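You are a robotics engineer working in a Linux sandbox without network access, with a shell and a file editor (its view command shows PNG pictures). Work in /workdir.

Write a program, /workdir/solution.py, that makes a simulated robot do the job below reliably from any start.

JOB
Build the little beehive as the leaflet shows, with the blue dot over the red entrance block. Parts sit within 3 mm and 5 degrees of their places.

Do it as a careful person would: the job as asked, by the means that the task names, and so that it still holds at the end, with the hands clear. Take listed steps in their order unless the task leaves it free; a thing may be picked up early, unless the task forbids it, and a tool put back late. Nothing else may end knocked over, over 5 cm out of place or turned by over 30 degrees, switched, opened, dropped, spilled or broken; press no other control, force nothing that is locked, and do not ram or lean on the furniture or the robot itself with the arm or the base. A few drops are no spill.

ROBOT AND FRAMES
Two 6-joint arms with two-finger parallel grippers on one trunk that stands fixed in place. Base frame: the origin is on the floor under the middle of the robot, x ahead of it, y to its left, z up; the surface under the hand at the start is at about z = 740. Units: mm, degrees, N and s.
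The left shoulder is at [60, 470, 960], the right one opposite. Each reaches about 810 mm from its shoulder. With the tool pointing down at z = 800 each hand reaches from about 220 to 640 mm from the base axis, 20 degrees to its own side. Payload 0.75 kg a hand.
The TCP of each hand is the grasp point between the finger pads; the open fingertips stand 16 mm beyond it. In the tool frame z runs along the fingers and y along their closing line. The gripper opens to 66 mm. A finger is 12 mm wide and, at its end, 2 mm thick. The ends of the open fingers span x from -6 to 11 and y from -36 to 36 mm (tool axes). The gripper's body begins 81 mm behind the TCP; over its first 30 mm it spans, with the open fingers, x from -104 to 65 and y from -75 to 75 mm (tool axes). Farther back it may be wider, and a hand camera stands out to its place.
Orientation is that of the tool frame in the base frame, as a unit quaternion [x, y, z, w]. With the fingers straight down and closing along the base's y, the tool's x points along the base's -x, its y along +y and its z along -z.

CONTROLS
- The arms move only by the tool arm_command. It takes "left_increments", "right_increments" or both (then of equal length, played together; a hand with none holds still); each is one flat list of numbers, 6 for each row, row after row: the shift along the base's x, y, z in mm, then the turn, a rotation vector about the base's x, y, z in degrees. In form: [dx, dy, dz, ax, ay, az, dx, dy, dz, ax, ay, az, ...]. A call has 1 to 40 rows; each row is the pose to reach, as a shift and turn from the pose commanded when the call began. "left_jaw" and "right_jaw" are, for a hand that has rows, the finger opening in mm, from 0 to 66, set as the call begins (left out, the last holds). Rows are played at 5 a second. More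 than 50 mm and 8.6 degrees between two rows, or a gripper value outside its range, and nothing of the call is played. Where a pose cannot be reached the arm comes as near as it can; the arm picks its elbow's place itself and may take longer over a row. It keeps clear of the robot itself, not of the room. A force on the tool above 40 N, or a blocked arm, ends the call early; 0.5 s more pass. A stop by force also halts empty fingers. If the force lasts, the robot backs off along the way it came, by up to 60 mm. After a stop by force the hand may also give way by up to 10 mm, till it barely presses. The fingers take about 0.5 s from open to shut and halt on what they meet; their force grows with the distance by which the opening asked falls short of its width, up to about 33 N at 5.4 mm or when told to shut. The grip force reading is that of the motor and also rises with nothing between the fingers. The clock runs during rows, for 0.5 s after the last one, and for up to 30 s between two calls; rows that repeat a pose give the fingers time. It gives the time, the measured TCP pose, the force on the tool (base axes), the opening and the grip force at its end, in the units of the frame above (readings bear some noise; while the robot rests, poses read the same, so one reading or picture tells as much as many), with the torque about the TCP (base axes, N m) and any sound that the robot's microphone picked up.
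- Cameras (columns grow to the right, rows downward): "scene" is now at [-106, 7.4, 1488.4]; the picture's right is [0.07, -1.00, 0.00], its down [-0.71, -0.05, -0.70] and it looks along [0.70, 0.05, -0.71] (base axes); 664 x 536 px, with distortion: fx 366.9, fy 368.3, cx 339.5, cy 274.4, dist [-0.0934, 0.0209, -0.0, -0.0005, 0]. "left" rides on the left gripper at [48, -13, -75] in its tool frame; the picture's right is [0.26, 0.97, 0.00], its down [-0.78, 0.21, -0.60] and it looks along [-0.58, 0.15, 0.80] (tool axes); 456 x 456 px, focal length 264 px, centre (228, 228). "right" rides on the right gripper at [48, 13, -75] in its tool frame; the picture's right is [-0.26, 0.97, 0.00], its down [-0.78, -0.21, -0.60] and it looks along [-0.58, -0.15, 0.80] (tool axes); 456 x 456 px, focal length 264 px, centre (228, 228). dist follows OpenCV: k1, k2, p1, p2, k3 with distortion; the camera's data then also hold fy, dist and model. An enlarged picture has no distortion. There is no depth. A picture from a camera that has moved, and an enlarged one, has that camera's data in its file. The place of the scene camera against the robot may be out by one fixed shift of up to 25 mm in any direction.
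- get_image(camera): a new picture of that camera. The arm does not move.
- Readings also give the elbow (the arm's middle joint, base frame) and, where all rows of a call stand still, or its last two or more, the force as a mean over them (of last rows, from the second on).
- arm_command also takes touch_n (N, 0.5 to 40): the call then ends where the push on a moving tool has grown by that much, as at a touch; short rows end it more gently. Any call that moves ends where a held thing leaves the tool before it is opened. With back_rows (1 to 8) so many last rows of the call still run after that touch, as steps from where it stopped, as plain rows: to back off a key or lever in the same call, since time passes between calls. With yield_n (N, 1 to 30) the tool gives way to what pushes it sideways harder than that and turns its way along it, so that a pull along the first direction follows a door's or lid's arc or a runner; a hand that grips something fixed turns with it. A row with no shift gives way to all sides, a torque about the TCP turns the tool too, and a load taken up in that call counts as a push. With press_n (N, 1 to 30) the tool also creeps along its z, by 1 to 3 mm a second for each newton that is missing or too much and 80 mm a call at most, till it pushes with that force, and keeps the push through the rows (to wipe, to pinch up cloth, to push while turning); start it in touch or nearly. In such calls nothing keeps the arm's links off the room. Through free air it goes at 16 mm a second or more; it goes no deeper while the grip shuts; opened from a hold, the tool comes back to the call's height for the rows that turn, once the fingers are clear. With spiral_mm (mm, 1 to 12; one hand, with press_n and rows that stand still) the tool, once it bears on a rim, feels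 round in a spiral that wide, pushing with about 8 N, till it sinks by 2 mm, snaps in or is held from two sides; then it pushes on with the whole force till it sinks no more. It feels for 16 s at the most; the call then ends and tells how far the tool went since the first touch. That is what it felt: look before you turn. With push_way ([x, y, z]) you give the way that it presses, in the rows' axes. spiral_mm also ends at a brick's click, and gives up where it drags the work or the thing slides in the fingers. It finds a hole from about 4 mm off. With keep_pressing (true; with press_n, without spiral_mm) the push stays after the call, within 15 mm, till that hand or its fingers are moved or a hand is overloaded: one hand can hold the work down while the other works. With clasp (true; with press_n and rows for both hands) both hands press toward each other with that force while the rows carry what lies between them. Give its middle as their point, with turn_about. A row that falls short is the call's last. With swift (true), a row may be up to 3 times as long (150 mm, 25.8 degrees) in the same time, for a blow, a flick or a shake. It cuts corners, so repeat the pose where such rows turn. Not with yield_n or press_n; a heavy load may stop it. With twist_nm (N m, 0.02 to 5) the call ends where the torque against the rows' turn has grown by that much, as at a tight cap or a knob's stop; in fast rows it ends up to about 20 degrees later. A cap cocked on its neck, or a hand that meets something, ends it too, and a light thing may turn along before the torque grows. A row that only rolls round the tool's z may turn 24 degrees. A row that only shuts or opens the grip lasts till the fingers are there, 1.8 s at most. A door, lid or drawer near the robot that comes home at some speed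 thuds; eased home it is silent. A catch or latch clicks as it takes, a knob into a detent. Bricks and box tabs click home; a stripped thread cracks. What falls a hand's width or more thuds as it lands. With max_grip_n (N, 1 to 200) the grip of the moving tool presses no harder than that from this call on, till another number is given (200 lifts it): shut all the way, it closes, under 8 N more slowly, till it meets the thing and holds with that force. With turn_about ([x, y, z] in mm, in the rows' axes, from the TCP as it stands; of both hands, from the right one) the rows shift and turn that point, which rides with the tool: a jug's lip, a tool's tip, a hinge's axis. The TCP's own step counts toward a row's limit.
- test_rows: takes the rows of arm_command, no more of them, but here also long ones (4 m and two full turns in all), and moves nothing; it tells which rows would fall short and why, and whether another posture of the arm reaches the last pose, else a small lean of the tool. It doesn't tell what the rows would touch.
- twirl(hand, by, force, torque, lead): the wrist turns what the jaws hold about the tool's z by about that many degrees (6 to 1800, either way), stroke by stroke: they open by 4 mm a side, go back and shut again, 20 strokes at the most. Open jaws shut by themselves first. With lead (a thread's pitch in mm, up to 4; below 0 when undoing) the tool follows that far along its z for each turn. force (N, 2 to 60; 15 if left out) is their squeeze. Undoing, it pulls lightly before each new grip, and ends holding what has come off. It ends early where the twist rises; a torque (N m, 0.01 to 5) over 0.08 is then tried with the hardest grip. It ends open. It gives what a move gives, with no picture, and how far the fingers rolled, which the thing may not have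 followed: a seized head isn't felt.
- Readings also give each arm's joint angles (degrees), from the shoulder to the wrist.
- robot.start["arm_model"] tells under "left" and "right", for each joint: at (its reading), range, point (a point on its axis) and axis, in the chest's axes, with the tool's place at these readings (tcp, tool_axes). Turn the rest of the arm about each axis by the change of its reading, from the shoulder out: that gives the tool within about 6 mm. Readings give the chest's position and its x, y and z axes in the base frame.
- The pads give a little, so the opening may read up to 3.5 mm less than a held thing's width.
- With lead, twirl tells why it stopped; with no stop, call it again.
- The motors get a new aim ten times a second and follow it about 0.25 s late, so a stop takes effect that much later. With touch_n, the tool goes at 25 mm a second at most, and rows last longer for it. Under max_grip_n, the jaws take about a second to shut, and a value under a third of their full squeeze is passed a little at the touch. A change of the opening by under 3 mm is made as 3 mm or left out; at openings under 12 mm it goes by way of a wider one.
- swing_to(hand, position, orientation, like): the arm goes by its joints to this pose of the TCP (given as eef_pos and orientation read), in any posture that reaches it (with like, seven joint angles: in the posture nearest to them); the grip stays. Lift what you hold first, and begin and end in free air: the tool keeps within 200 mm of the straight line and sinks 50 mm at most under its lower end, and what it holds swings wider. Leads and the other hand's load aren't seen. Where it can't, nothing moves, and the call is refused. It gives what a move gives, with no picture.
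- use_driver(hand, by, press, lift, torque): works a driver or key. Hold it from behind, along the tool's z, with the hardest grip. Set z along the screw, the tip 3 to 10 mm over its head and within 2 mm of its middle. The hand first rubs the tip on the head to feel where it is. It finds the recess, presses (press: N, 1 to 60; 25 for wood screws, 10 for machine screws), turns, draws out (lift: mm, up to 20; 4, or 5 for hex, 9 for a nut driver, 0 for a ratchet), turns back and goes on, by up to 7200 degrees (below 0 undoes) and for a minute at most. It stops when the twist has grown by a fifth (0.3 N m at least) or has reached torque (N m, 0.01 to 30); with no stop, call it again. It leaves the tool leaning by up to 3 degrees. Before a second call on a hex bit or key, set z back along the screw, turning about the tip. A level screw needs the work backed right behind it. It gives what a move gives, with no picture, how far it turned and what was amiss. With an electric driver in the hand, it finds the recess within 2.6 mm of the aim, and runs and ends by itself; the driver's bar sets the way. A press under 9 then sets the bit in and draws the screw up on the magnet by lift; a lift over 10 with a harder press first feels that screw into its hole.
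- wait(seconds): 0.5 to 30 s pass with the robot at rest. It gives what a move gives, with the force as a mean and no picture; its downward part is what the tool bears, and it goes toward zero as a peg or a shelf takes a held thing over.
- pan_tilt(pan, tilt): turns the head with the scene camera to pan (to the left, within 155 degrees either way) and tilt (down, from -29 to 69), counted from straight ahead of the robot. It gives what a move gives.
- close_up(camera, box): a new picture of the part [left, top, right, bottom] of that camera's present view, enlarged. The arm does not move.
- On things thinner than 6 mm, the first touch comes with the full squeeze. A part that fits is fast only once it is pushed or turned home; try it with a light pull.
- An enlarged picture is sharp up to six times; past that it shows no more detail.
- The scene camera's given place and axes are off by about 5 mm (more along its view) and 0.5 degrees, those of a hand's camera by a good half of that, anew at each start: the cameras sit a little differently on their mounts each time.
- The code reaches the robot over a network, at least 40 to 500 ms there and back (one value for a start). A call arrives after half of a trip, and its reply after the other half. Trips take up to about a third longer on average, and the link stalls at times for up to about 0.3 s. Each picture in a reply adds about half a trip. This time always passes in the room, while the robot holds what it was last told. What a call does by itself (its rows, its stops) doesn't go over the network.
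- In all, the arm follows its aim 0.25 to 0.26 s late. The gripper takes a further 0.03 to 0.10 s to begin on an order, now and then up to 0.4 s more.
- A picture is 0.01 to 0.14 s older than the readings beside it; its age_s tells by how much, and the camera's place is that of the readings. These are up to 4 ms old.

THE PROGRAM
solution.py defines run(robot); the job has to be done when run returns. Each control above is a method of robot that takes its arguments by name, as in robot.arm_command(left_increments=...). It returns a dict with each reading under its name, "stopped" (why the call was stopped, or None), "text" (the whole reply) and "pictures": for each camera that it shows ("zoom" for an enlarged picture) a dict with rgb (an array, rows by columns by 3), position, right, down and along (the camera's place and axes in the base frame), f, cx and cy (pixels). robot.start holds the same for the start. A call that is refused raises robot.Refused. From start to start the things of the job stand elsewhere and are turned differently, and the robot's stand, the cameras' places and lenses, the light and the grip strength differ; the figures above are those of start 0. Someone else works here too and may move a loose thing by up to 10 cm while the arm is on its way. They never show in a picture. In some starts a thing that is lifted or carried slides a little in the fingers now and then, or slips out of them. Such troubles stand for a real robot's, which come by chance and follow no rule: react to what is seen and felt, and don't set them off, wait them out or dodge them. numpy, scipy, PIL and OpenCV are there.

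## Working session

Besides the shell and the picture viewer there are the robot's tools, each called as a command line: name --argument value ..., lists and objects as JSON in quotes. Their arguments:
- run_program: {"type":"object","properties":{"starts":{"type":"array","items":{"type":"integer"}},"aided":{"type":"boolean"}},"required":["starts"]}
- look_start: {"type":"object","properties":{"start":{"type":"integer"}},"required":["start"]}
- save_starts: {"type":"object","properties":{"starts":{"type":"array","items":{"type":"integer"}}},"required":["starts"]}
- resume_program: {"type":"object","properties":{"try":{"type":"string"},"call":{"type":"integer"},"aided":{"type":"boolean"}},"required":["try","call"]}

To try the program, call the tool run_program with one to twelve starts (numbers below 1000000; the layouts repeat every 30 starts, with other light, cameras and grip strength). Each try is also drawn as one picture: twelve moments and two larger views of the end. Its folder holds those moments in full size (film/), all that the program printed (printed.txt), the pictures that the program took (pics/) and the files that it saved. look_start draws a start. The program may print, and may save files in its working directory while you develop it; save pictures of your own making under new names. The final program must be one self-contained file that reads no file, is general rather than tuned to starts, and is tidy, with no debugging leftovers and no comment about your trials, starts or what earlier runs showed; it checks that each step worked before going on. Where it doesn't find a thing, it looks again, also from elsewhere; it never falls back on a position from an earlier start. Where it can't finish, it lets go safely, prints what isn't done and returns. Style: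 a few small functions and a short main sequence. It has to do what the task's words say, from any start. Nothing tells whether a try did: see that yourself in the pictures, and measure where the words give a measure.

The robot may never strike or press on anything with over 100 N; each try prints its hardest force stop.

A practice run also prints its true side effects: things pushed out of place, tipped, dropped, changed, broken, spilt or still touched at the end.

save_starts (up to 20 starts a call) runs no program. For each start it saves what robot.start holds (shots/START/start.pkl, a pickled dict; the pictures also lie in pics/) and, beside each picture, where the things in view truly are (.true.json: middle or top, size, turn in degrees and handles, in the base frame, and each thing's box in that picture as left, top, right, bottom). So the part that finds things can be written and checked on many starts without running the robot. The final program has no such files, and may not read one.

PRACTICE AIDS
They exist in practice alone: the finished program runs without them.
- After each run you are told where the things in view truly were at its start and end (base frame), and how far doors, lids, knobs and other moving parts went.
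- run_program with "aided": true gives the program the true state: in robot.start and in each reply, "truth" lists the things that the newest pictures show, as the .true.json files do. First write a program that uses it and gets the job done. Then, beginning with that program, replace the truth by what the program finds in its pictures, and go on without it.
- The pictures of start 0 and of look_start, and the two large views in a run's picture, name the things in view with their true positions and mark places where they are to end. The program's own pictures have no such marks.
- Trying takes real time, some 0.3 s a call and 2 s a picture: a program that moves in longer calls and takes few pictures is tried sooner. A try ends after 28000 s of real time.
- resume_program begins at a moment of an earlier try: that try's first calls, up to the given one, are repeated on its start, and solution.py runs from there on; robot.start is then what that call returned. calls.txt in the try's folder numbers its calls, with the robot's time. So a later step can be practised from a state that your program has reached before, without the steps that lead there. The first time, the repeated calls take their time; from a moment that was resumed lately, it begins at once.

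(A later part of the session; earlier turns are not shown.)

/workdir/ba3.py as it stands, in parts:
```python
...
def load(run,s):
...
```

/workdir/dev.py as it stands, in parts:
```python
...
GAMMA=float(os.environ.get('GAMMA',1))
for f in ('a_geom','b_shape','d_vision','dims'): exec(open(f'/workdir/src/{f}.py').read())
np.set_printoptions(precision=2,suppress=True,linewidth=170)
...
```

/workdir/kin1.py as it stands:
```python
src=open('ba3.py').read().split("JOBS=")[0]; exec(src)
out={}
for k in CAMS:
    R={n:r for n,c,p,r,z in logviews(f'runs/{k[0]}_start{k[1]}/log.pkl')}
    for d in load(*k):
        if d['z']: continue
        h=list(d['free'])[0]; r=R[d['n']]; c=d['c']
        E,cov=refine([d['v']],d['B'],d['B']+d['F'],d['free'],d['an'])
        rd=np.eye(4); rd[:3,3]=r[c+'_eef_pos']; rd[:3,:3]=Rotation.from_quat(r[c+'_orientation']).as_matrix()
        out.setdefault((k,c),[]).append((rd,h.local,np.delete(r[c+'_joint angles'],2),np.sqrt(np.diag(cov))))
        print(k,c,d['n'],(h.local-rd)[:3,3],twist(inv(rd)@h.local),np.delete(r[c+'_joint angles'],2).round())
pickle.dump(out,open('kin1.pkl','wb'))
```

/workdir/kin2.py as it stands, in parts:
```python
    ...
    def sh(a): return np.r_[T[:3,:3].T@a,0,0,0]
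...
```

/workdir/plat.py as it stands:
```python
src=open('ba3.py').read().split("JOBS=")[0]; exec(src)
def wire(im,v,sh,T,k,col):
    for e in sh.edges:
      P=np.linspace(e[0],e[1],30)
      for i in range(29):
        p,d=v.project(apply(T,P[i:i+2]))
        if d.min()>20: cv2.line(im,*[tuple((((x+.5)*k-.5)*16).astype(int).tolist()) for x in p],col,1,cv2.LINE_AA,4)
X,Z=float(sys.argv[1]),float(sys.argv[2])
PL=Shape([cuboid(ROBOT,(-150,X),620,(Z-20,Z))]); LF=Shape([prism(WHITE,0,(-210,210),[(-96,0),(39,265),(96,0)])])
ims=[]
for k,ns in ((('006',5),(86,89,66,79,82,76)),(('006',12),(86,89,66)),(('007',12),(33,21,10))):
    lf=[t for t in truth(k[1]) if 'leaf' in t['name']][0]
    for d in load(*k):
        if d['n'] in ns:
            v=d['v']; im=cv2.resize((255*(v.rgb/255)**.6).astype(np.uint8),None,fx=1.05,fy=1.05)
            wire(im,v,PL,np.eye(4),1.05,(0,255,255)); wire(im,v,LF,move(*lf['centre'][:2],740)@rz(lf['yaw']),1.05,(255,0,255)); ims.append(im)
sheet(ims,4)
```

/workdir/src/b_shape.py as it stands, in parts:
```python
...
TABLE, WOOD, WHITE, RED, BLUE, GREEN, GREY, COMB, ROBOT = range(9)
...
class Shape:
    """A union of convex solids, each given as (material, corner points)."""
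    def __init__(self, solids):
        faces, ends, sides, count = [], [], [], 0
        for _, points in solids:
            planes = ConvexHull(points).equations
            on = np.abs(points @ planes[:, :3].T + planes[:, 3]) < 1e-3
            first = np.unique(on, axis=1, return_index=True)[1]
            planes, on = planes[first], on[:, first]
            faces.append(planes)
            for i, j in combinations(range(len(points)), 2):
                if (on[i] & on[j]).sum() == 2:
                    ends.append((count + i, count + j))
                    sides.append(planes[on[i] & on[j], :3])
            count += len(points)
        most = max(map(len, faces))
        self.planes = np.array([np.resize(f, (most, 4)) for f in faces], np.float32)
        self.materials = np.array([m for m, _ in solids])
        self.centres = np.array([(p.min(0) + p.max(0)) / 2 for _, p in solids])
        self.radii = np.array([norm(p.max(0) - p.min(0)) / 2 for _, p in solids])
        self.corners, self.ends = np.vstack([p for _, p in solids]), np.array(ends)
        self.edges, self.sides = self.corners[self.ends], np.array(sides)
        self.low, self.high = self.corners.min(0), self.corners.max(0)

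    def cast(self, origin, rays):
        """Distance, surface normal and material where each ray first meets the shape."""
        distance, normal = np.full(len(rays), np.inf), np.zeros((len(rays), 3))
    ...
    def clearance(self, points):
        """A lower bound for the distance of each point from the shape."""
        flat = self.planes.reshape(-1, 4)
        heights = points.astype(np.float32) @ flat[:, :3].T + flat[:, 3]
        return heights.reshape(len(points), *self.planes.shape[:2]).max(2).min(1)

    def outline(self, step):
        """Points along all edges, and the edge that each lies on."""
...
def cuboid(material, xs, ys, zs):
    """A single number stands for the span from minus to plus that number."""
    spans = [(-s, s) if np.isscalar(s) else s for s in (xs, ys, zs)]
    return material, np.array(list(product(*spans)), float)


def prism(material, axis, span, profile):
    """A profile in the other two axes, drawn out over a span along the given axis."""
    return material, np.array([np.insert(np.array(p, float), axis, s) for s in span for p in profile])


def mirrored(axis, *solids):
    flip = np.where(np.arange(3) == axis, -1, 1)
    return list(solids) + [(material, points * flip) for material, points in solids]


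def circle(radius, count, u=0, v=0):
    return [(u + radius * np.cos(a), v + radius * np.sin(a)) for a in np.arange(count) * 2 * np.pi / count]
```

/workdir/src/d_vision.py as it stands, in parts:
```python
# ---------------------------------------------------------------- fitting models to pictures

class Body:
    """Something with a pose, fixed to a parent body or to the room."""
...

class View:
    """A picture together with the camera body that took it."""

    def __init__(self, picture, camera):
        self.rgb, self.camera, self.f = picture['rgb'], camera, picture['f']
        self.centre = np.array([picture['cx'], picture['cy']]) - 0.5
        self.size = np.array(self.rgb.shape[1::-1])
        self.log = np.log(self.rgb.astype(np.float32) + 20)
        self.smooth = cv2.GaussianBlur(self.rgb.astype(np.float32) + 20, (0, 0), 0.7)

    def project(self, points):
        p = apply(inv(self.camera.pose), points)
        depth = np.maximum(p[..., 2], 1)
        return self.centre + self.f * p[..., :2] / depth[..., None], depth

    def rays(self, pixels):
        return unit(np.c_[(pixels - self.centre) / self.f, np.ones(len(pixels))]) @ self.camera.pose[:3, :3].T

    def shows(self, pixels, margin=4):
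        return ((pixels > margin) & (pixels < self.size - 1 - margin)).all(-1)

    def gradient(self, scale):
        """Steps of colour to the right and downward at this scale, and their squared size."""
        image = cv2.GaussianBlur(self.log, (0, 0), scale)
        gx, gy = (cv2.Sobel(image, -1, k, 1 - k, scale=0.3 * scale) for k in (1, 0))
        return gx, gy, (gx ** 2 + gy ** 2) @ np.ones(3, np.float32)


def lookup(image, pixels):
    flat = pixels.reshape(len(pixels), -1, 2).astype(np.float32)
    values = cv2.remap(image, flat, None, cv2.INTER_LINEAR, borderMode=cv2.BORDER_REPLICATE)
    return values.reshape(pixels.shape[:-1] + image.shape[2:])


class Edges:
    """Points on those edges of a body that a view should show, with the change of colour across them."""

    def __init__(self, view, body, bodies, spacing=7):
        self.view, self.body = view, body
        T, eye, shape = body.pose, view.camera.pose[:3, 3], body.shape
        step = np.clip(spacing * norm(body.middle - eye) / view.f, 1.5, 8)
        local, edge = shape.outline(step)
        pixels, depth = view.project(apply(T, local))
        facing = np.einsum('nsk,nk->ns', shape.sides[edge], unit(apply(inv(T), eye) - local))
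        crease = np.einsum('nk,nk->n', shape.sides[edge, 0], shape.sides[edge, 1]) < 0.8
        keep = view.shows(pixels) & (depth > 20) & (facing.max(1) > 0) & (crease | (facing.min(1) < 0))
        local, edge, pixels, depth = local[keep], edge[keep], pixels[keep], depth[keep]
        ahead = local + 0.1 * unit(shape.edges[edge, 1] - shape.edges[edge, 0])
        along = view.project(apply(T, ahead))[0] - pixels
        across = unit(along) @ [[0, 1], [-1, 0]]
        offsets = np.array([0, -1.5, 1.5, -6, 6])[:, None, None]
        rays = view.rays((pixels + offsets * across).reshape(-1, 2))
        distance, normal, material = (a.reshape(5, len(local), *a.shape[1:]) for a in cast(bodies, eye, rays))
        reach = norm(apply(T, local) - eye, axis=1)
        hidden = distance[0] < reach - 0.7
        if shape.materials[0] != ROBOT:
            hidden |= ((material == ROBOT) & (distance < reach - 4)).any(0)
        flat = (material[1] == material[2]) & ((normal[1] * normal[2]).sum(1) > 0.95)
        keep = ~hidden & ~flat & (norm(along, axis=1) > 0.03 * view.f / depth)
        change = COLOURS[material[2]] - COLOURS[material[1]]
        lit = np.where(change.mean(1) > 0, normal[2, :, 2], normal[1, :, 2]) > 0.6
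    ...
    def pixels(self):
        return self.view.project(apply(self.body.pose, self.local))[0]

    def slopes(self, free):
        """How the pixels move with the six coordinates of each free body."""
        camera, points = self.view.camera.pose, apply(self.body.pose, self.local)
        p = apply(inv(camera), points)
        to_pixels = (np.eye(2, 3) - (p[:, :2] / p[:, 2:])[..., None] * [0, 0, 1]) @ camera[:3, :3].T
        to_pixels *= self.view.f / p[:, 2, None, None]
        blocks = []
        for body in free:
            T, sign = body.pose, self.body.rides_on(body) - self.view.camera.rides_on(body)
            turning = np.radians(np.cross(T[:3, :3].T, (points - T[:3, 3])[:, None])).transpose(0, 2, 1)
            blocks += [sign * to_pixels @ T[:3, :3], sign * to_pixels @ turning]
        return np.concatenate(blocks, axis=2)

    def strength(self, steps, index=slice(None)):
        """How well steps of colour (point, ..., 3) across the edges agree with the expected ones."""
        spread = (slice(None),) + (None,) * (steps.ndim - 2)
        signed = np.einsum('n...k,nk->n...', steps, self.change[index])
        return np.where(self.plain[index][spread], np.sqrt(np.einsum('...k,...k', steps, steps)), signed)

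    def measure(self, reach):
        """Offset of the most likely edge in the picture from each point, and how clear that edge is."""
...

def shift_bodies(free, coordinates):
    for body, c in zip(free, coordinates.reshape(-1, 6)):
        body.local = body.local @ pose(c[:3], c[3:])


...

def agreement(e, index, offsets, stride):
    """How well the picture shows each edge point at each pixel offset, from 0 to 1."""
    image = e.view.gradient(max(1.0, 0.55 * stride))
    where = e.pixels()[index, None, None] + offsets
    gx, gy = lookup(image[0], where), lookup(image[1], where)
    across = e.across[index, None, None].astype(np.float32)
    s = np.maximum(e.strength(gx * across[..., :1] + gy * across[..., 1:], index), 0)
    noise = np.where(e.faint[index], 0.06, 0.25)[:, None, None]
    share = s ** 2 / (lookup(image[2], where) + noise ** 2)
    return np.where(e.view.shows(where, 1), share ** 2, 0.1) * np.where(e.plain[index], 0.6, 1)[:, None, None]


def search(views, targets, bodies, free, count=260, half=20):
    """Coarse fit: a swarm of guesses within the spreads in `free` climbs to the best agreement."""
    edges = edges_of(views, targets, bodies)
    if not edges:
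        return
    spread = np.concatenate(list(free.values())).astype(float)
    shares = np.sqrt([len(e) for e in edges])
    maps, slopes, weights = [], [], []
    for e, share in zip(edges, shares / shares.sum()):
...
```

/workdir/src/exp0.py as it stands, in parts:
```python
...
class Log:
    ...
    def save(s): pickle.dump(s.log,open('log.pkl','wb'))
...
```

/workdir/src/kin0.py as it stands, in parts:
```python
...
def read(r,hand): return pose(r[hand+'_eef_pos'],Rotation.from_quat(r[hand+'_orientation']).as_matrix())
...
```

View /workdir/pics/a.png

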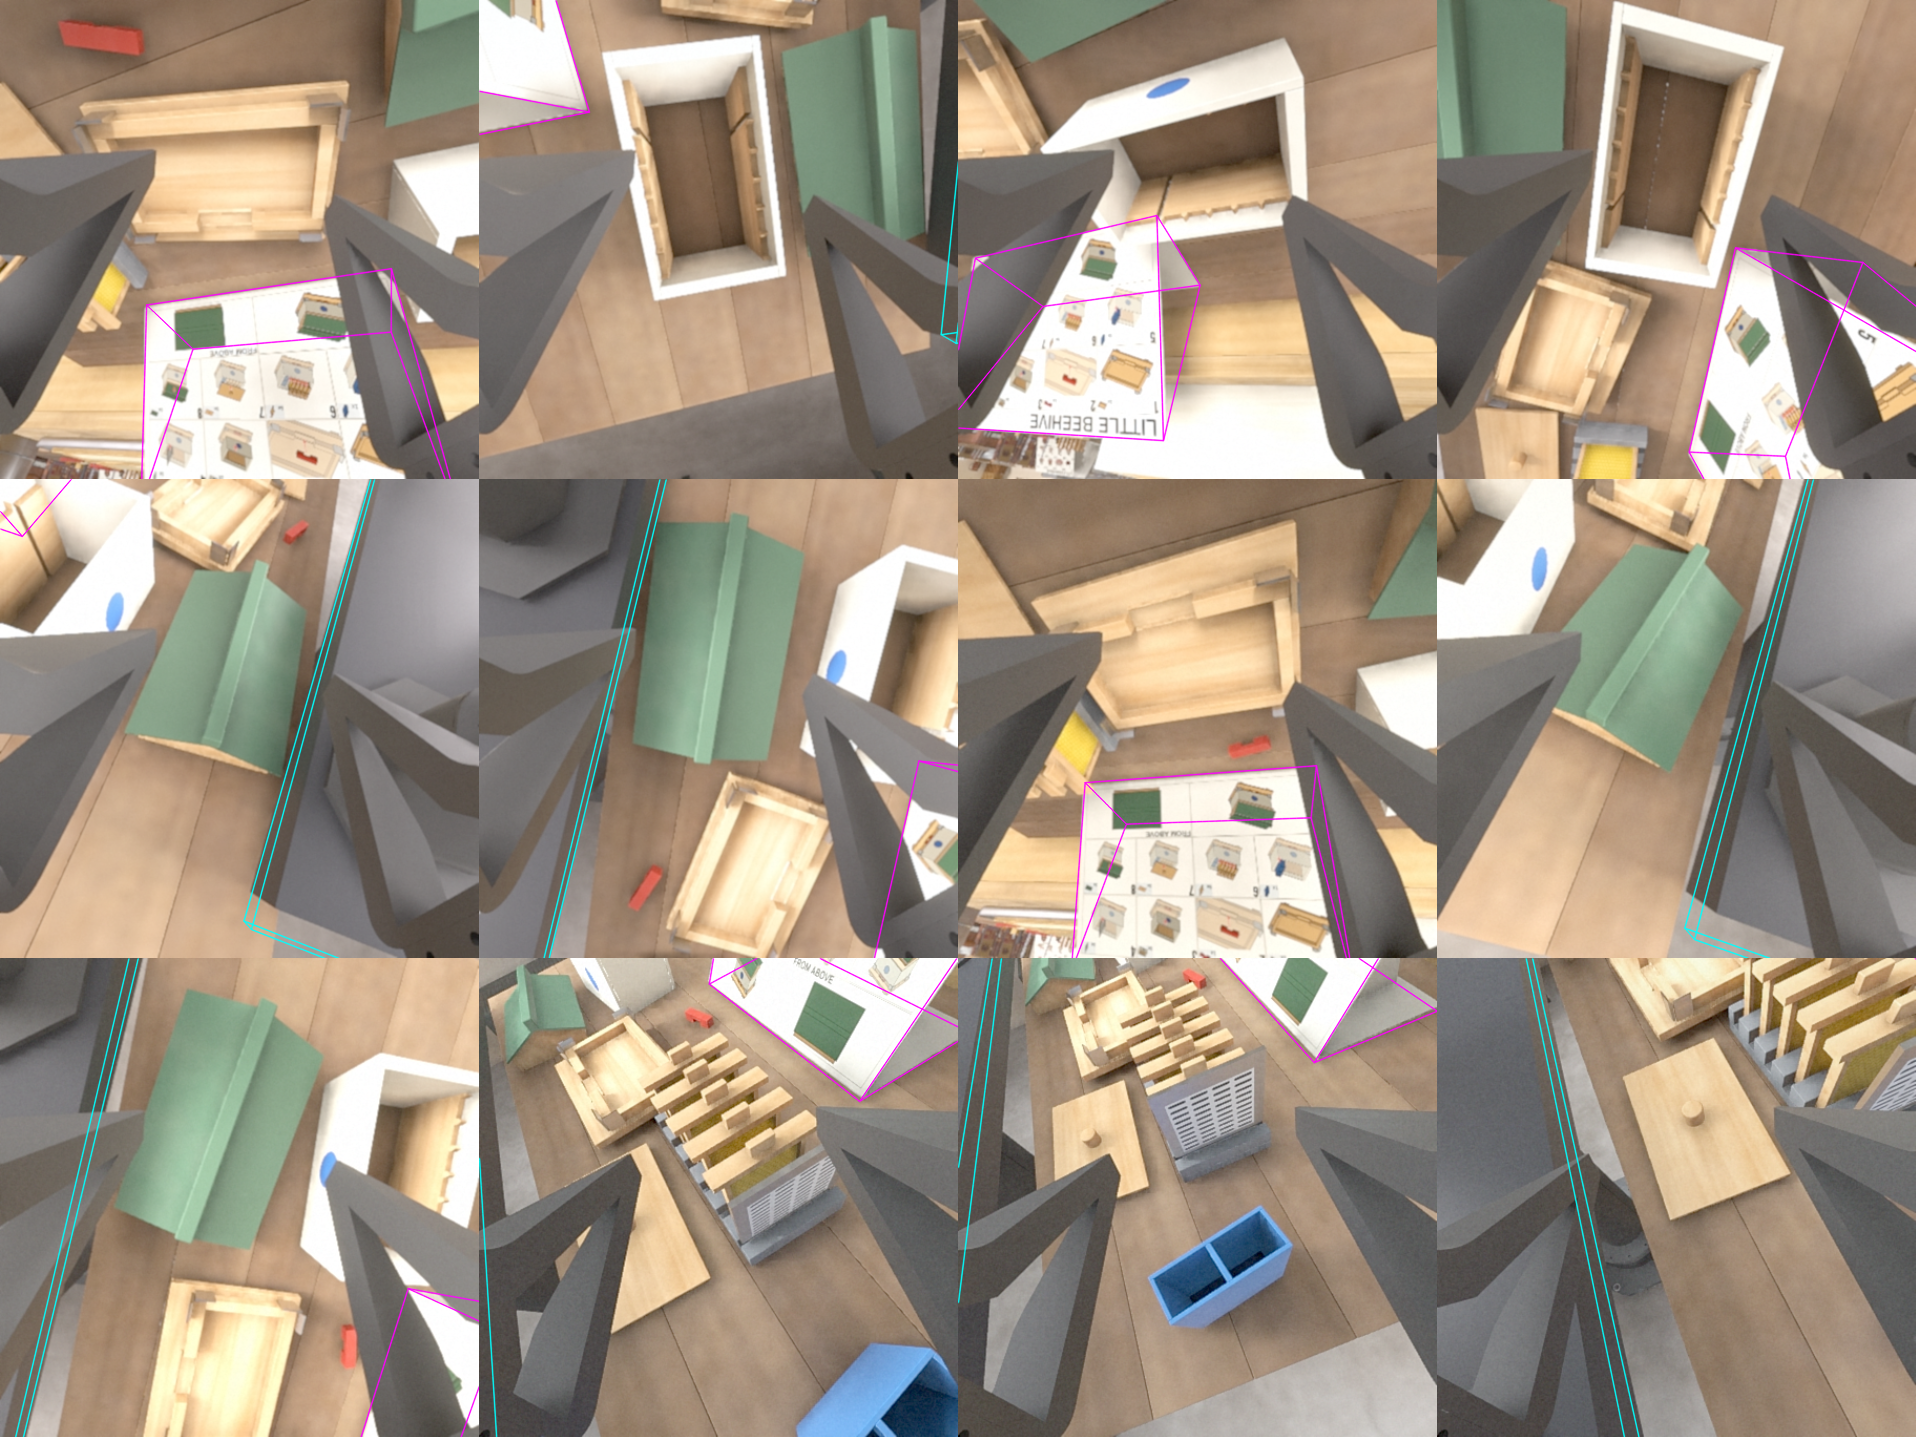

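```bash
cd /workdir && mkdir -p old && cp -r src old/src && cp dev.py old/ && sed -i 's#/workdir/src/#/workdir/old/src/#' dev.py && mv ba*.py kin1.py kin2.py armfit.py plat.py an1.py t1.py tri.py old/ && rm src/{dims,e1,e2,e3,exp0,kin0}.py && cat > src/a_geom.py <<'E'
"""Builds the little beehive.

Every part has a solid model whose edges are fitted to the pictures of the three cameras. One filter
keeps the places of the parts together with the errors of the arms and cameras. Grasps, hand-overs
and paths are planned in that model, and a part is steered home by its fitted place against the hive.
"""
from collections import namedtuple
from itertools import combinations, product

import cv2
import numpy as np
from scipy.linalg import block_diag
from scipy.spatial import ConvexHull
from scipy.spatial.transform import Rotation

inv, norm = np.linalg.inv, np.linalg.norm
RNG = np.random.default_rng(0)
TABLE_Z = 740.0


class Trouble(Exception):
    """A step did not work out."""


# ---------------------------------------------------------------- poses (4 x 4, mm and degrees)

def pose(shift=(0, 0, 0), turn=(0, 0, 0)):
    T = np.eye(4)
    T[:3, :3] = cv2.Rodrigues(np.radians(np.asarray(turn, float)))[0]
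    T[:3, 3] = shift
    return T


def move(x=0, y=0, z=0):
    return pose((x, y, z))


def rx(angle):
    return pose(turn=(angle, 0, 0))


def ry(angle):
    return pose(turn=(0, angle, 0))


def rz(angle):
    return pose(turn=(0, 0, angle))


def apply(T, points):
    return np.asarray(points, float) @ T[:3, :3].T + T[:3, 3]


def twist(T):
    """Shift and rotation vector of a pose."""
    return np.r_[T[:3, 3], Rotation.from_matrix(T[:3, :3]).as_rotvec(degrees=True)]


def adjoint(T):
    """Turns a small motion in the frame T into the same motion in the outer frame."""
    A = np.zeros((6, 6))
    A[:3, :3] = A[3:, 3:] = T[:3, :3]
    A[:3, 3:] = np.radians(np.cross(T[:3, 3], T[:3, :3].T).T)
    return A


def gap(A, B):
    """Distance and angle between two poses."""
    t = twist(inv(A) @ B)
    return norm(t[:3]), norm(t[3:])


def between(A, B, share):
    t = twist(inv(A) @ B) * share
    return A @ pose(t[:3], t[3:])


def unit(v):
    return v / np.maximum(norm(v, axis=-1, keepdims=True), 1e-9)


def tool(point, heading, tilt):
    """A hand that points down, has its camera toward `heading` and leans its fingers that way by `tilt`."""
    return move(*point) @ rz(heading) @ ry(-tilt) @ rx(180)


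E
python - <<'E'
s=open('/workdir/src/b_shape.py').read()
s=s.replace("""        self.low, self.high = self.corners.min(0), self.corners.max(0)
""","""        self.low, self.high = self.corners.min(0), self.corners.max(0)
        self.middle, self.radius = (self.low + self.high) / 2, norm(self.high - self.low) / 2
        self.points = np.vstack([self.corners, self.outline(np.clip(self.radius / 10, 4, 10))[0]])
""")
s+='''def corner_guide(axis, at, span):
    return [prism(GREY, 1 - axis, span, [(at, 22.5), (at + 1, 22.5), (at, 45.3), (at + 1, 45.3)]),
            prism(GREY, 1 - axis, span, [(at, 45.3), (at + 1, 45.3), (at + 4.4, 52.3), (at + 5.4, 51.3)])]


def tooth(x):
    end = min(x + 2.8, 46.5)
    return prism(WOOD, 1, (50.1, 57.8), [(x - 2.8, 84.2), (end, 84.2), (x - 2.8, 87.5), (end, 87.5), (x, 92)])


FINGER = [(ROBOT, np.array([*product((-1.5, 8.4), (0, 1.65), [16]), (19.5, 6.05, -41.4), (20.7, 25.4, -42.4),
                            (-26.9, 6.76, -58.4), (-16.4, 27, -58.4)]))]
KNUCKLE = [cuboid(ROBOT, (-30, 28), (5, 27), (-62, -45)), cuboid(ROBOT, (-26, 23), (7, 32), (-81, -62))]

SHAPES = {name: Shape(solids) for name, solids in {
    'floor': [cuboid(WOOD, 116, (-95, 74), (12, 22.5)), cuboid(WOOD, 107, (50.1, 65), (22.5, 38.2)),
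              cuboid(WOOD, 31, (-49, -47.3), (22.5, 26)), cuboid(WOOD, 31, (-67.7, -66), (22.5, 26)),
              *mirrored(0, cuboid(WOOD, (31, 107), (-65, -50.1), (22.5, 38.2)),
                        cuboid(WOOD, (95.1, 107), 50.1, (22.5, 38.2)),
                        *mirrored(1, *corner_guide(0, 107.6, (41, 65.6)), *corner_guide(1, 65.6, (83, 107.6))))],
    'block': [cuboid(RED, 30, 7.5, (8, 15.5)), *mirrored(0, cuboid(RED, (10, 30), 7.5, (0, 8)))],
    'box': [*mirrored(0, cuboid(WHITE, (95, 107), 57.8, (0, 110))), prism(BLUE, 1, (-65.4, -65), circle(21.7, 12, 45.3)),
            *mirrored(1, cuboid(WHITE, 107, (57.8, 65), (0, 110)), cuboid(WOOD, (-95, 46.5), (50.1, 57.8), (0, 84.2)),
                      cuboid(WOOD, (53.5, 95), (50.1, 57.8), (0, 84.2)), *map(tooth, range(-94, 47, 28)))],
    'screen': [cuboid(GREY, 2.5, 57, (16, 123)), cuboid(GREY, 2.5, 49, (0, 16)), cuboid(WHITE, 2.6, 45.3, (25.5, 108.4))],
    'feeder': [*mirrored(0, cuboid(BLUE, (15, 18), 48, (0, 114))), *mirrored(1, cuboid(BLUE, 15, (45, 48), (0, 114))),
               cuboid(BLUE, 15, 2, (0, 114)), cuboid(BLUE, 15, 45, (0, 3))],
    'frame': [cuboid(WOOD, 10, 56.5, (79, 87.2)), cuboid(WOOD, 3.9, 12.7, (87.2, 102)), cuboid(WOOD, 6, 40, (0, 6)),
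              *mirrored(1, cuboid(WOOD, 6, (40, 45.7), (0, 79))), cuboid(COMB, 1.5, 40, (6, 79))],
    'board': [cuboid(WOOD, 107, 65, (4, 9.5)), cuboid(WOOD, 80, 40, (0, 4)), prism(WOOD, 2, (9.5, 28), circle(12.1, 12))],
    'roof': [cuboid(GREEN, 122.5, 8.2, (56, 76)),
             prism(WOOD, 0, (-115, 115), [(-73, 0), (73, 0), (73, 28), (0, 56), (-73, 28)]),
             *mirrored(1, prism(GREEN, 0, (-122.5, 122.5), [(0, 60.3), (83, 28.3), (82, 26), (0, 57.6)]))],
    'rack': [cuboid(GREY, 120, 60, (0, 12)), *[cuboid(GREY, (x + 7, x + 33), 60, (12, 30)) for x in range(-100, 21, 40)],
             *[cuboid(GREY, span, 60, (12, 30)) for span in ((-120, -107), (67, 96.5), (103.5, 120))]],
    'leaflet': [prism(WHITE, 0, (-210, 210), [(-96, 0), (39, 265), (96, 0)])],
    'trunk': [cuboid(ROBOT, (-150, 180), 590, (793, 833))],
    'shoulder': [cuboid(ROBOT, 70, 70, (-127, -45)), cuboid(ROBOT, 25, 50, (-45, 20))],
    'upper arm': [cuboid(ROBOT, 22, 48, (-25, 70)), cuboid(ROBOT, 16, 24, (70, 270)), cuboid(ROBOT, (-20, 82), 46, (270, 322))],
    'forearm': [cuboid(ROBOT, (-15, 75), 46, 20), cuboid(ROBOT, (75, 198), 22, 17)],
    'cuff': [cuboid(ROBOT, (-102, 13), 27, 21), cuboid(ROBOT, (-102, -42), 22, (21, 37))],
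    'wrist': [cuboid(ROBOT, (-12, 72), 26, (-18, 38))],
    'palm': [cuboid(ROBOT, (-28, 26), 75, (-104, -81)), cuboid(ROBOT, (-70, 28), 32, (-130, -100)),
             cuboid(ROBOT, (-112, -62), 25, (-150, -88)), cuboid(ROBOT, (30, 65), 26, (-96, -70))],
    'finger+': FINGER, 'finger-': mirrored(1, *FINGER)[1:], 'knuckle+': KNUCKLE, 'knuckle-': mirrored(1, *KNUCKLE)[2:],
}.items()}


def room(these, those, enough=30.0):
    """The least distance between two lists of (shape, pose), or `enough` where it is more."""
    least = enough
    for (a, A), (b, B) in product(these, those):
        if norm(apply(A, a.middle) - apply(B, b.middle)) < a.radius + b.radius + least:
            for first, second, T in ((a, b, inv(B) @ A), (b, a, inv(A) @ B)):
                p = apply(T, first.points)
                p = p[((p > second.low - max(least, 0)) & (p < second.high + max(least, 0))).all(1)]
                least = min(least, second.clearance(p).min(initial=least))
    return least


def headroom(these):
    """The height of the lowest corner of a list of (shape, pose) over the table."""
    return min(apply(T, shape.corners)[:, 2].min() for shape, T in these) - TABLE_Z


'''
s=s.replace("""def circle(radius, count, u=0, v=0):
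    return [(u + radius * np.cos(a), v + radius * np.sin(a)) for""","""def circle(radius, count, height=0):
    return [(radius * np.cos(a), height + radius * np.sin(a)) for""")
open('/workdir/src/b_shape.py','w').write(s)

s=open('/workdir/src/d_vision.py').read()
edges=s[s.index('def lookup('):s.index('    def slopes(')]
rest=s[s.index('    def strength('):s.index('def shift_bodies(')]
agree=s[s.index('def agreement('):s.index('def search(')]
world='''# ---------------------------------------------------------------- what is believed about the room

class Body:
    """Something with a pose, fixed to a parent body or to the room."""

    def __init__(self, name, local, parent):
        self.name, self.shape, self.local, self.parent, self.slot = name, SHAPES.get(name), local, parent, None

    @property
    def pose(self):
        return self.local if self.parent is None else self.parent.pose @ self.local

    @property
    def middle(self):
        return apply(self.pose, self.shape.middle)

    def rides_on(self, other):
        return self is other or (self.parent is not None and self.parent.rides_on(other))


class World:
    """All bodies, and one covariance over the six coordinates of each body whose place is uncertain."""

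    def __init__(self):
        self.solids, self.unsure, self.covariance = [], [], np.zeros((0, 0))

    def add(self, name, local=np.eye(4), parent=None, spread=None):
        body = Body(name, local, parent)
        if body.shape:
            self.solids.append(body)
        if spread is not None:
            body.slot = slice(len(self.covariance), len(self.covariance) + 6)
            self.covariance = block_diag(self.covariance, np.diag(np.square(spread)))
            self.unsure.append(body)
        return body

    def riders(self, body):
        return [b for b in self.solids if b.rides_on(body)]

    def others(self, *bodies):
        """Shape and pose of all that rides on none of these bodies."""
        return [(b.shape, b.pose) for b in self.solids if not any(map(b.rides_on, bodies))]

    def loosen(self, body, spread, frame=None):
        """Allow for a motion of the body; the spread is meant in `frame`, else upright about its middle."""
        A = adjoint(inv(body.pose) @ (move(*body.middle) if frame is None else frame))
        self.covariance[body.slot, body.slot] += A @ np.diag(np.square(spread)) @ A.T

    def put(self, body, T, parent=None):
        """Give the body a new place and forget what was known about the old one."""
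        body.parent, body.local = parent, T if parent is None else inv(parent.pose) @ T
        self.covariance[body.slot] = self.covariance[:, body.slot] = 0

    def motion(self, body):
        """How the body moves in the room with each uncertain coordinate."""
        M = np.zeros((6, len(self.covariance)))
        for link in self.unsure:
            if body.rides_on(link):
                M[:, link.slot] = adjoint(link.pose)
        return M

    def state(self):
        return [b.local for b in self.unsure], self.covariance.copy()

    def restore(self, state, shift=0):
        self.covariance = state[1].copy()
        for body, local, c in zip(self.unsure, state[0], (shift + np.zeros(len(state[1]))).reshape(-1, 6)):
            body.local = local @ pose(c[:3], c[3:])

    def cast(self, origin, rays):
        """Distance, normal and material of what each ray meets first, else of the table."""
        distance = (TABLE_Z - 3 - origin[2]) / np.minimum(rays[:, 2], -1e-3)
        normal, material = np.tile([0., 0., 1.], (len(rays), 1)), np.full(len(rays), TABLE)
        for shape, T in self.others():
            centre = apply(T, shape.middle) - origin
            if ((rays @ centre) ** 2 > centre @ centre - shape.radius ** 2).any():
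                d, n, m = shape.cast(apply(inv(T), origin), rays @ T[:3, :3])
                nearer = d < distance
                distance[nearer], normal[nearer], material[nearer] = d[nearer], n[nearer] @ T[:3, :3].T, m[nearer]
        return distance, normal, material


'''
open('/workdir/src/c_world.py','w').write(world)
view=s[s.index('class View:'):s.index('def lookup(')]
view=view.replace('''        self.log = np.log(self.rgb.astype(np.float32) + 20)
        self.smooth = cv2.GaussianBlur(self.rgb.astype(np.float32) + 20, (0, 0), 0.7)
''','''        self.smooth = cv2.GaussianBlur(self.rgb.astype(np.float32) + 20, (0, 0), 0.7)
        self.gradients = {}
''').replace('''        image = cv2.GaussianBlur(self.log, (0, 0), scale)
        gx, gy = (cv2.Sobel(image, -1, k, 1 - k, scale=0.3 * scale) for k in (1, 0))
        return gx, gy, (gx ** 2 + gy ** 2) @ np.ones(3, np.float32)
''','''        if scale not in self.gradients:
            image = cv2.GaussianBlur(np.log(self.rgb.astype(np.float32) + 20), (0, 0), scale)
            gx, gy = (cv2.Sobel(image, -1, k, 1 - k, scale=0.3 * scale) for k in (1, 0))
            self.gradients = {scale: (gx, gy, (gx ** 2 + gy ** 2) @ np.ones(3, np.float32))}
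        return self.gradients[scale]
''')
edges=edges.replace("def __init__(self, view, body, bodies, spacing=7):","def __init__(self, world, view, body):").replace("spacing * norm","7 * norm").replace("cast(bodies, eye, rays)","world.cast(eye, rays)")
slopes='''    def slopes(self, world, root):
        """How the pixels move with each column of `root`, a motion of the uncertain coordinates."""
        camera, points = self.view.camera.pose, apply(self.body.pose, self.local)
        p = apply(inv(camera), points)
        shifting = (np.eye(2, 3) - (p[:, :2] / p[:, 2:])[..., None] * [0, 0, 1]) @ camera[:3, :3].T
        shifting *= self.view.f / p[:, 2, None, None]
        turning = np.radians(np.cross(points[:, None], shifting))
        return np.dstack([shifting, turning]) @ ((world.motion(self.body) - world.motion(self.view.camera)) @ root)

'''
fit='''def search(world, edges, root, count=280, half=20):
    """Coarse fit: a swarm of guesses, in units of the columns of `root`, climbs to the best agreement."""
    shares = np.sqrt([len(e) for e in edges])
    grid = np.stack(np.meshgrid(*[np.arange(-half, half + 1)] * 2), -1)
    maps, slopes, weights = [], [], []
    for e, share in zip(edges, shares / shares.sum()):
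        index = RNG.permutation(len(e))[:int(share * count) + 1]
        J = e.slopes(world, root)[index]
        stride = np.clip(np.round(2.8 * np.median(norm(J, axis=2).max(1)) / half), 1, 9)
        maps.append(agreement(e, index, grid * stride, stride))
        slopes.append(J / stride)
        weights.append(np.full(len(index), share / len(index)))
    maps, J, weights = np.vstack(maps).astype(np.float32), np.vstack(slopes), np.hstack(weights)
    _, sizes, ways = np.linalg.svd(J.reshape(2 * len(J), -1) / np.sqrt(len(J)), full_matrices=False)
    telling = sizes >= min(0.5, sizes[0])
    sizes, ways = sizes[telling], ways[telling]
    J = (J @ ways.T).transpose(1, 2, 0).astype(np.float32)
    size = 2 * half + 1

    def score(guesses, field):
        u, v = (np.clip(guesses.astype(np.float32) @ j + half + 0.5, 0, size - 1).astype(np.int32) for j in J)
        return field[np.arange(len(maps)) * size ** 2 + v * size + u] @ weights - 0.006 * (guesses ** 2).sum(1)

    swarm = np.linspace(0, 1, 3000)[:, None] ** 0.2 * 1.3 * RNG.standard_normal((3000, len(sizes)))
    for width, kept in ((3, 60), (2, 30), (1, 12), (0.5, 4)):
        widened = cv2.dilate(maps.reshape(-1, size), np.ones((3, 3) if width > 1 else (1, 1)))
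        field = cv2.GaussianBlur(widened, (0, 0), 0.6 * width).ravel()
        values = score(swarm, field)
        order = np.argsort(-values)[:kept]
        swarm, values = swarm[order], values[order]
        stride = 1 / np.sqrt(len(sizes) * (sizes / width) ** 2 + 9)
        for _ in range(8):
            tries = swarm[:, None] + RNG.standard_normal((kept, 480 // kept, len(sizes))) * stride
            scores = score(tries.reshape(-1, len(sizes)), field).reshape(kept, -1)
            better = scores.max(1) > values
            swarm[better], values[better] = tries[better, scores.argmax(1)[better]], scores.max(1)[better]
    return swarm[values.argmax()] @ ways


def refine(world, edges, root, away, reach):
    """One robust least-squares step onto the picture's edges, and the stiffness of the result."""
    offset, clear = np.hstack([e.measure(reach) for e in edges])
    J = np.vstack([np.einsum('np,npk->nk', e.across, e.slopes(world, root)) for e in edges])
    noise = np.hstack([np.hypot(0.4, 0.25 * e.scale) for e in edges])
    crowd = np.hstack([1 + np.bincount(e.edge)[e.edge] / 2 for e in edges])
    step = np.zeros(len(away))
    for width in (reach / 2, reach / 4, 0, 0):
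        miss = (offset - J @ step) / np.maximum(width, 1.5 * noise)
        weight = clear / (1 + miss ** 2) ** 2 / noise ** 2 / crowd
        stiffness = J.T @ (J * weight[:, None]) + np.eye(len(away))
        step = np.linalg.solve(stiffness, J.T @ (weight * offset) - away)
    return step, stiffness


def edges_of(world, views, bodies):
    found = [Edges(world, view, body) for view in views for body in bodies]
    return [e for e in found if len(e) >= 8]


def support(edges):
    """The share of the edge points that the pictures bear out; faint edges count less."""
    borne, total = 0, 3
    for e in edges:
        offset, clear = e.measure(3)
        weight = np.where(e.faint, 0.3, 1)
        borne += weight @ (clear * np.exp(-0.5 * (offset / np.hypot(0.9, 0.45 * e.scale)) ** 2))
        total += weight.sum()
    return borne / total


def fit(world, views, bodies):
    """Move all that is uncertain so that these bodies match the views. Gives their support."""
    state = world.state()
    variances, ways = np.linalg.eigh(world.covariance)
    root = (ways * np.sqrt(np.abs(variances)))[:, variances > 1e-7]
    away, stiffness = np.zeros(root.shape[1]), np.eye(root.shape[1])
    edges = edges_of(world, views, bodies)
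    for scale in (1, 0.3):
        if edges:
            away += scale * search(world, edges, scale * root)
            world.restore(state, root @ away)
            edges = edges_of(world, views, bodies)
    for reach in (7, 5, 3) if edges else ():
        step, stiffness = refine(world, edges, root, away, reach)
        away += step
        world.restore(state, root @ away)
    world.covariance = root @ inv(stiffness) @ root.T
    return support(edges)


'''
open('/workdir/src/d_vision.py','w').write("# ---------------------------------------------------------------- fitting models to pictures\n\n"+view+edges+slopes+rest+agree+fit)
E
cat > dv.py <<'E'
import pickle,json,time,sys,os,glob
os.environ['OMP_NUM_THREADS']='1'; os.environ['OPENBLAS_NUM_THREADS']='1'
from PIL import Image
for f in sorted(glob.glob('/workdir/src/?_*.py')): exec(compile(open(f).read(),f,'exec'))
np.set_printoptions(precision=2,suppress=True,linewidth=170)
def campose(p):
    T=np.eye(4); T[:3,:3]=Rotation.from_matrix(np.array([p['right'],p['down'],p['along']]).T).as_matrix(); T[:3,3]=p['position']; return T
def truth(s):
    th={}
    for c in ['scene','left','right']:
        for t in json.load(open(f'/workdir/shots/{s%30}/pics/000_{c}.true.json'))['things']: th[(t['name'],tuple(t['centre']))]=t
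    out=[]
    for t in th.values():
        n=t['name'].split()[-1]; sh=SHAPES[n]; T=move(*t['centre'])@rz(t['yaw'])@move(*-sh.middle); T[2,3]=t['foot_top_z'][0]
        if n=='screen': T=T@move(-4.3,0,0)@ry(4)
        out.append((n,T))
    return out
def overlay(view,edges,k=1):
    im=cv2.resize(view.rgb,None,fx=k,fy=k,interpolation=cv2.INTER_CUBIC).copy()
    for e in edges:
        if e.view is not view: continue
        off,clear=e.measure(3); sup=clear*np.exp(-.5*(off/np.hypot(.9,.45*e.scale))**2)
        for p,a,s in zip((e.pixels()+.5)*k-.5,e.across,sup):
            t=np.array([-a[1],a[0]])*1.5*k
            cv2.line(im,tuple(((p-t)*16).astype(int).tolist()),tuple(((p+t)*16).astype(int).tolist()),(0,255,255) if s>.4 else (255,0,255),1,cv2.LINE_AA,4)
    return im
def sheet(ims,n,out='/workdir/pics/a.png'):
    w=max(i.shape[1] for i in ims);h=max(i.shape[0] for i in ims)
    im=np.zeros((h*((len(ims)+n-1)//n),w*n,3),np.uint8)
    for k,i in enumerate(ims): im[h*(k//n):h*(k//n)+i.shape[0],w*(k%n):w*(k%n)+i.shape[1]]=i
    Image.fromarray(im).save(out)
def undist(p):
    K=np.array([[p['f'],0,p['cx']-.5],[0,p['fy'],p['cy']-.5],[0,0,1]]); N=K.copy(); N[1,1]=p['f']
    return dict(p,rgb=cv2.undistort(p['rgb'],K,np.array(p['dist']),None,N))
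E
cat > col.py <<'E'
exec(open('dv.py').read())
R={m:[] for m in range(9)}; TB=[]
for s in range(30):
    p=undist(pickle.load(open(f'shots/{s}/start.pkl','rb'))['pictures']['scene'])
    w=World(); cam=w.add('cam',campose(p),None,(10,10,10,.6,.6,.6)); B=[w.add(n,T) for n,T in truth(s)]; w.add('trunk')
    v=View(p,cam); t=time.time(); sup=fit(w,[v],B)
    print(s,round(sup,2),(cam.pose-campose(p))[:3,3],twist(inv(campose(p))@cam.pose)[3:],round(time.time()-t,2),round(p['f']))
    px=np.mgrid[0:664:2,0:536:2].reshape(2,-1).T; d,n,m=w.cast(cam.pose[:3,3],v.rays(px)); X=cam.pose[:3,3]+d[:,None]*v.rays(px)
    L=np.log(v.smooth[px[:,1],px[:,0]]); tb=np.median(L[(m==0)&(X[:,0]>280)&(X[:,0]<650)&(X[:,1]>-400)&(X[:,1]<550)],0); TB.append(tb)
    for k in range(1,9):
        if (m==k).sum()>5: R[k].append(np.median(L[m==k],0)-tb)
print(np.mean(TB,0),np.std(TB,0),np.exp(np.mean(TB,0)))
for k in range(1,9):
    a=np.array(R[k]); h=a-a.mean(1,keepdims=True); print(k,np.median(a,0),'bright sd',a.mean(1).std().round(2),'hue sd',h.std(0),np.exp(np.median(a,0)+np.mean(TB,0)))
E
python col.py
```

```text
0 0.6 [-5.98 -0.9  -8.75] [-0.36 -0.01 -0.14] 0.41 367
1 0.55 [10.4  -0.69 -8.73] [ 0.06  0.35 -0.48] 0.39 350
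2 0.62 [  2.73   7.95 -12.69] [-0.33  0.12  0.2 ] 0.39 308
3 0.62 [ -5.66  -6.05 -17.78] [-0.53 -0.5   0.7 ] 0.4 299
4 0.62 [-5.7   9.49 -6.48] [ 0.19  0.13 -0.24] 0.41 328
5 0.61 [-4.71 -5.06 -4.79] [-0.28  0.54  0.28] 0.42 345
6 0.61 [  4.13  -7.56 -15.79] [ 0.24  0.32 -0.2 ] 0.4 378
7 0.6 [ 13.66   7.88 -13.52] [ 0.03 -0.27 -0.06] 0.42 345
8 0.58 [ 8.43  0.39 -6.88] [-0.19 -0.46 -0.03] 0.44 332
9 0.65 [-11.03  -8.48  -8.38] [ 0.04  0.07 -0.26] 0.39 317
10 0.55 [ 14.19  -0.73 -13.48] [-0.29 -0.1  -0.05] 0.39 305
11 0.61 [ 0.76 -0.48 -7.16] [-0.18 -0.39  0.29] 0.4 308
12 0.61 [  2.4    9.58 -19.48] [-0.1  -0.04 -0.24] 0.4 355
13 0.62 [10.56  8.18 -8.82] [ 0.73 -0.45  0.18] 0.37 304
14 0.59 [ -6.99  -6.44 -15.42] [-0.52 -0.45  0.51] 0.39 354
15 0.63 [-9.65  2.29 -4.37] [-0.54  0.07  0.28] 0.39 288
16 0.52 [-8.88 -1.94 -7.89] [-0.48 -0.25 -0.18] 0.4 321
17 0.55 [ -2.07   2.8  -17.27] [-0.24  0.3  -0.39] 0.38 313
18 0.63 [ -1.78 -12.46 -20.2 ] [ 0.17 -0.3  -0.1 ] 0.4 336
19 0.6 [-7.52 -6.38 -2.5 ] [-0.77 -0.33 -0.02] 0.39 291
20 0.61 [  3.69  -8.95 -14.11] [ 0.2  -0.05 -0.3 ] 0.4 371
21 0.65 [  0.07   6.32 -20.54] [-0.75 -0.03  0.54] 0.39 337
22 0.58 [ -0.25 -14.75 -10.94] [-0.37 -0.06  0.53] 0.35 380
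23 0.59 [ -9.73  -9.04 -14.32] [-0.48  0.01  0.21] 0.38 310
24 0.58 [ -0.55  -6.71 -16.32] [-0.39 -0.33 -0.01] 0.36 301
25 0.58 [  0.04 -11.66 -20.67] [-0.36 -0.07  0.2 ] 0.36 357
26 0.59 [ -1.86  -5.92 -10.47] [-0.47 -0.36 -0.25] 0.38 379
27 0.61 [ 0.72 11.69 -8.47] [-0.15 -0.35  0.31] 0.37 342
28 0.63 [ -4.99  -4.94 -17.35] [-0.85  0.1  -0.27] 0.37 350
29 0.6 [ -2.38   8.59 -12.16] [ 0.69 -0.02 -0.37] 0.35 363
[4.91 4.68 4.45] [0.13 0.12 0.12] [136.29 107.59  85.88]
1 [0.53 0.54 0.43] bright sd 0.05 hue sd [0.04 0.01 0.03] [232.71 185.31 131.61]
2 [0.42 0.6  0.76] bright sd 0.19 hue sd [0.02 0.01 0.03] [207.71 195.81 184.03]
3 [ 0.31 -0.27 -0.19] bright sd 0.07 hue sd [0.08 0.04 0.05] [186.73  82.39  71.06]
4 [-0.6   0.04  0.65] bright sd 0.19 hue sd [0.08 0.03 0.06] [ 74.54 112.52 164.92]
5 [-0.27  0.23  0.25] bright sd 0.1 hue sd [0.02 0.01 0.01] [104.52 135.1  109.86]
6 [-0.19  0.01  0.17] bright sd 0.14 hue sd [0.02 0.01 0.02] [112.67 108.36 102.03]
7 [-0.02 -0.05 -0.48] bright sd 0.18 hue sd [0.05 0.04 0.08] [134.   102.59  53.01]
8 [-0.68 -0.46 -0.21] bright sd 0.07 hue sd [0.01 0.   0.01] [68.72 67.73 69.45]
```

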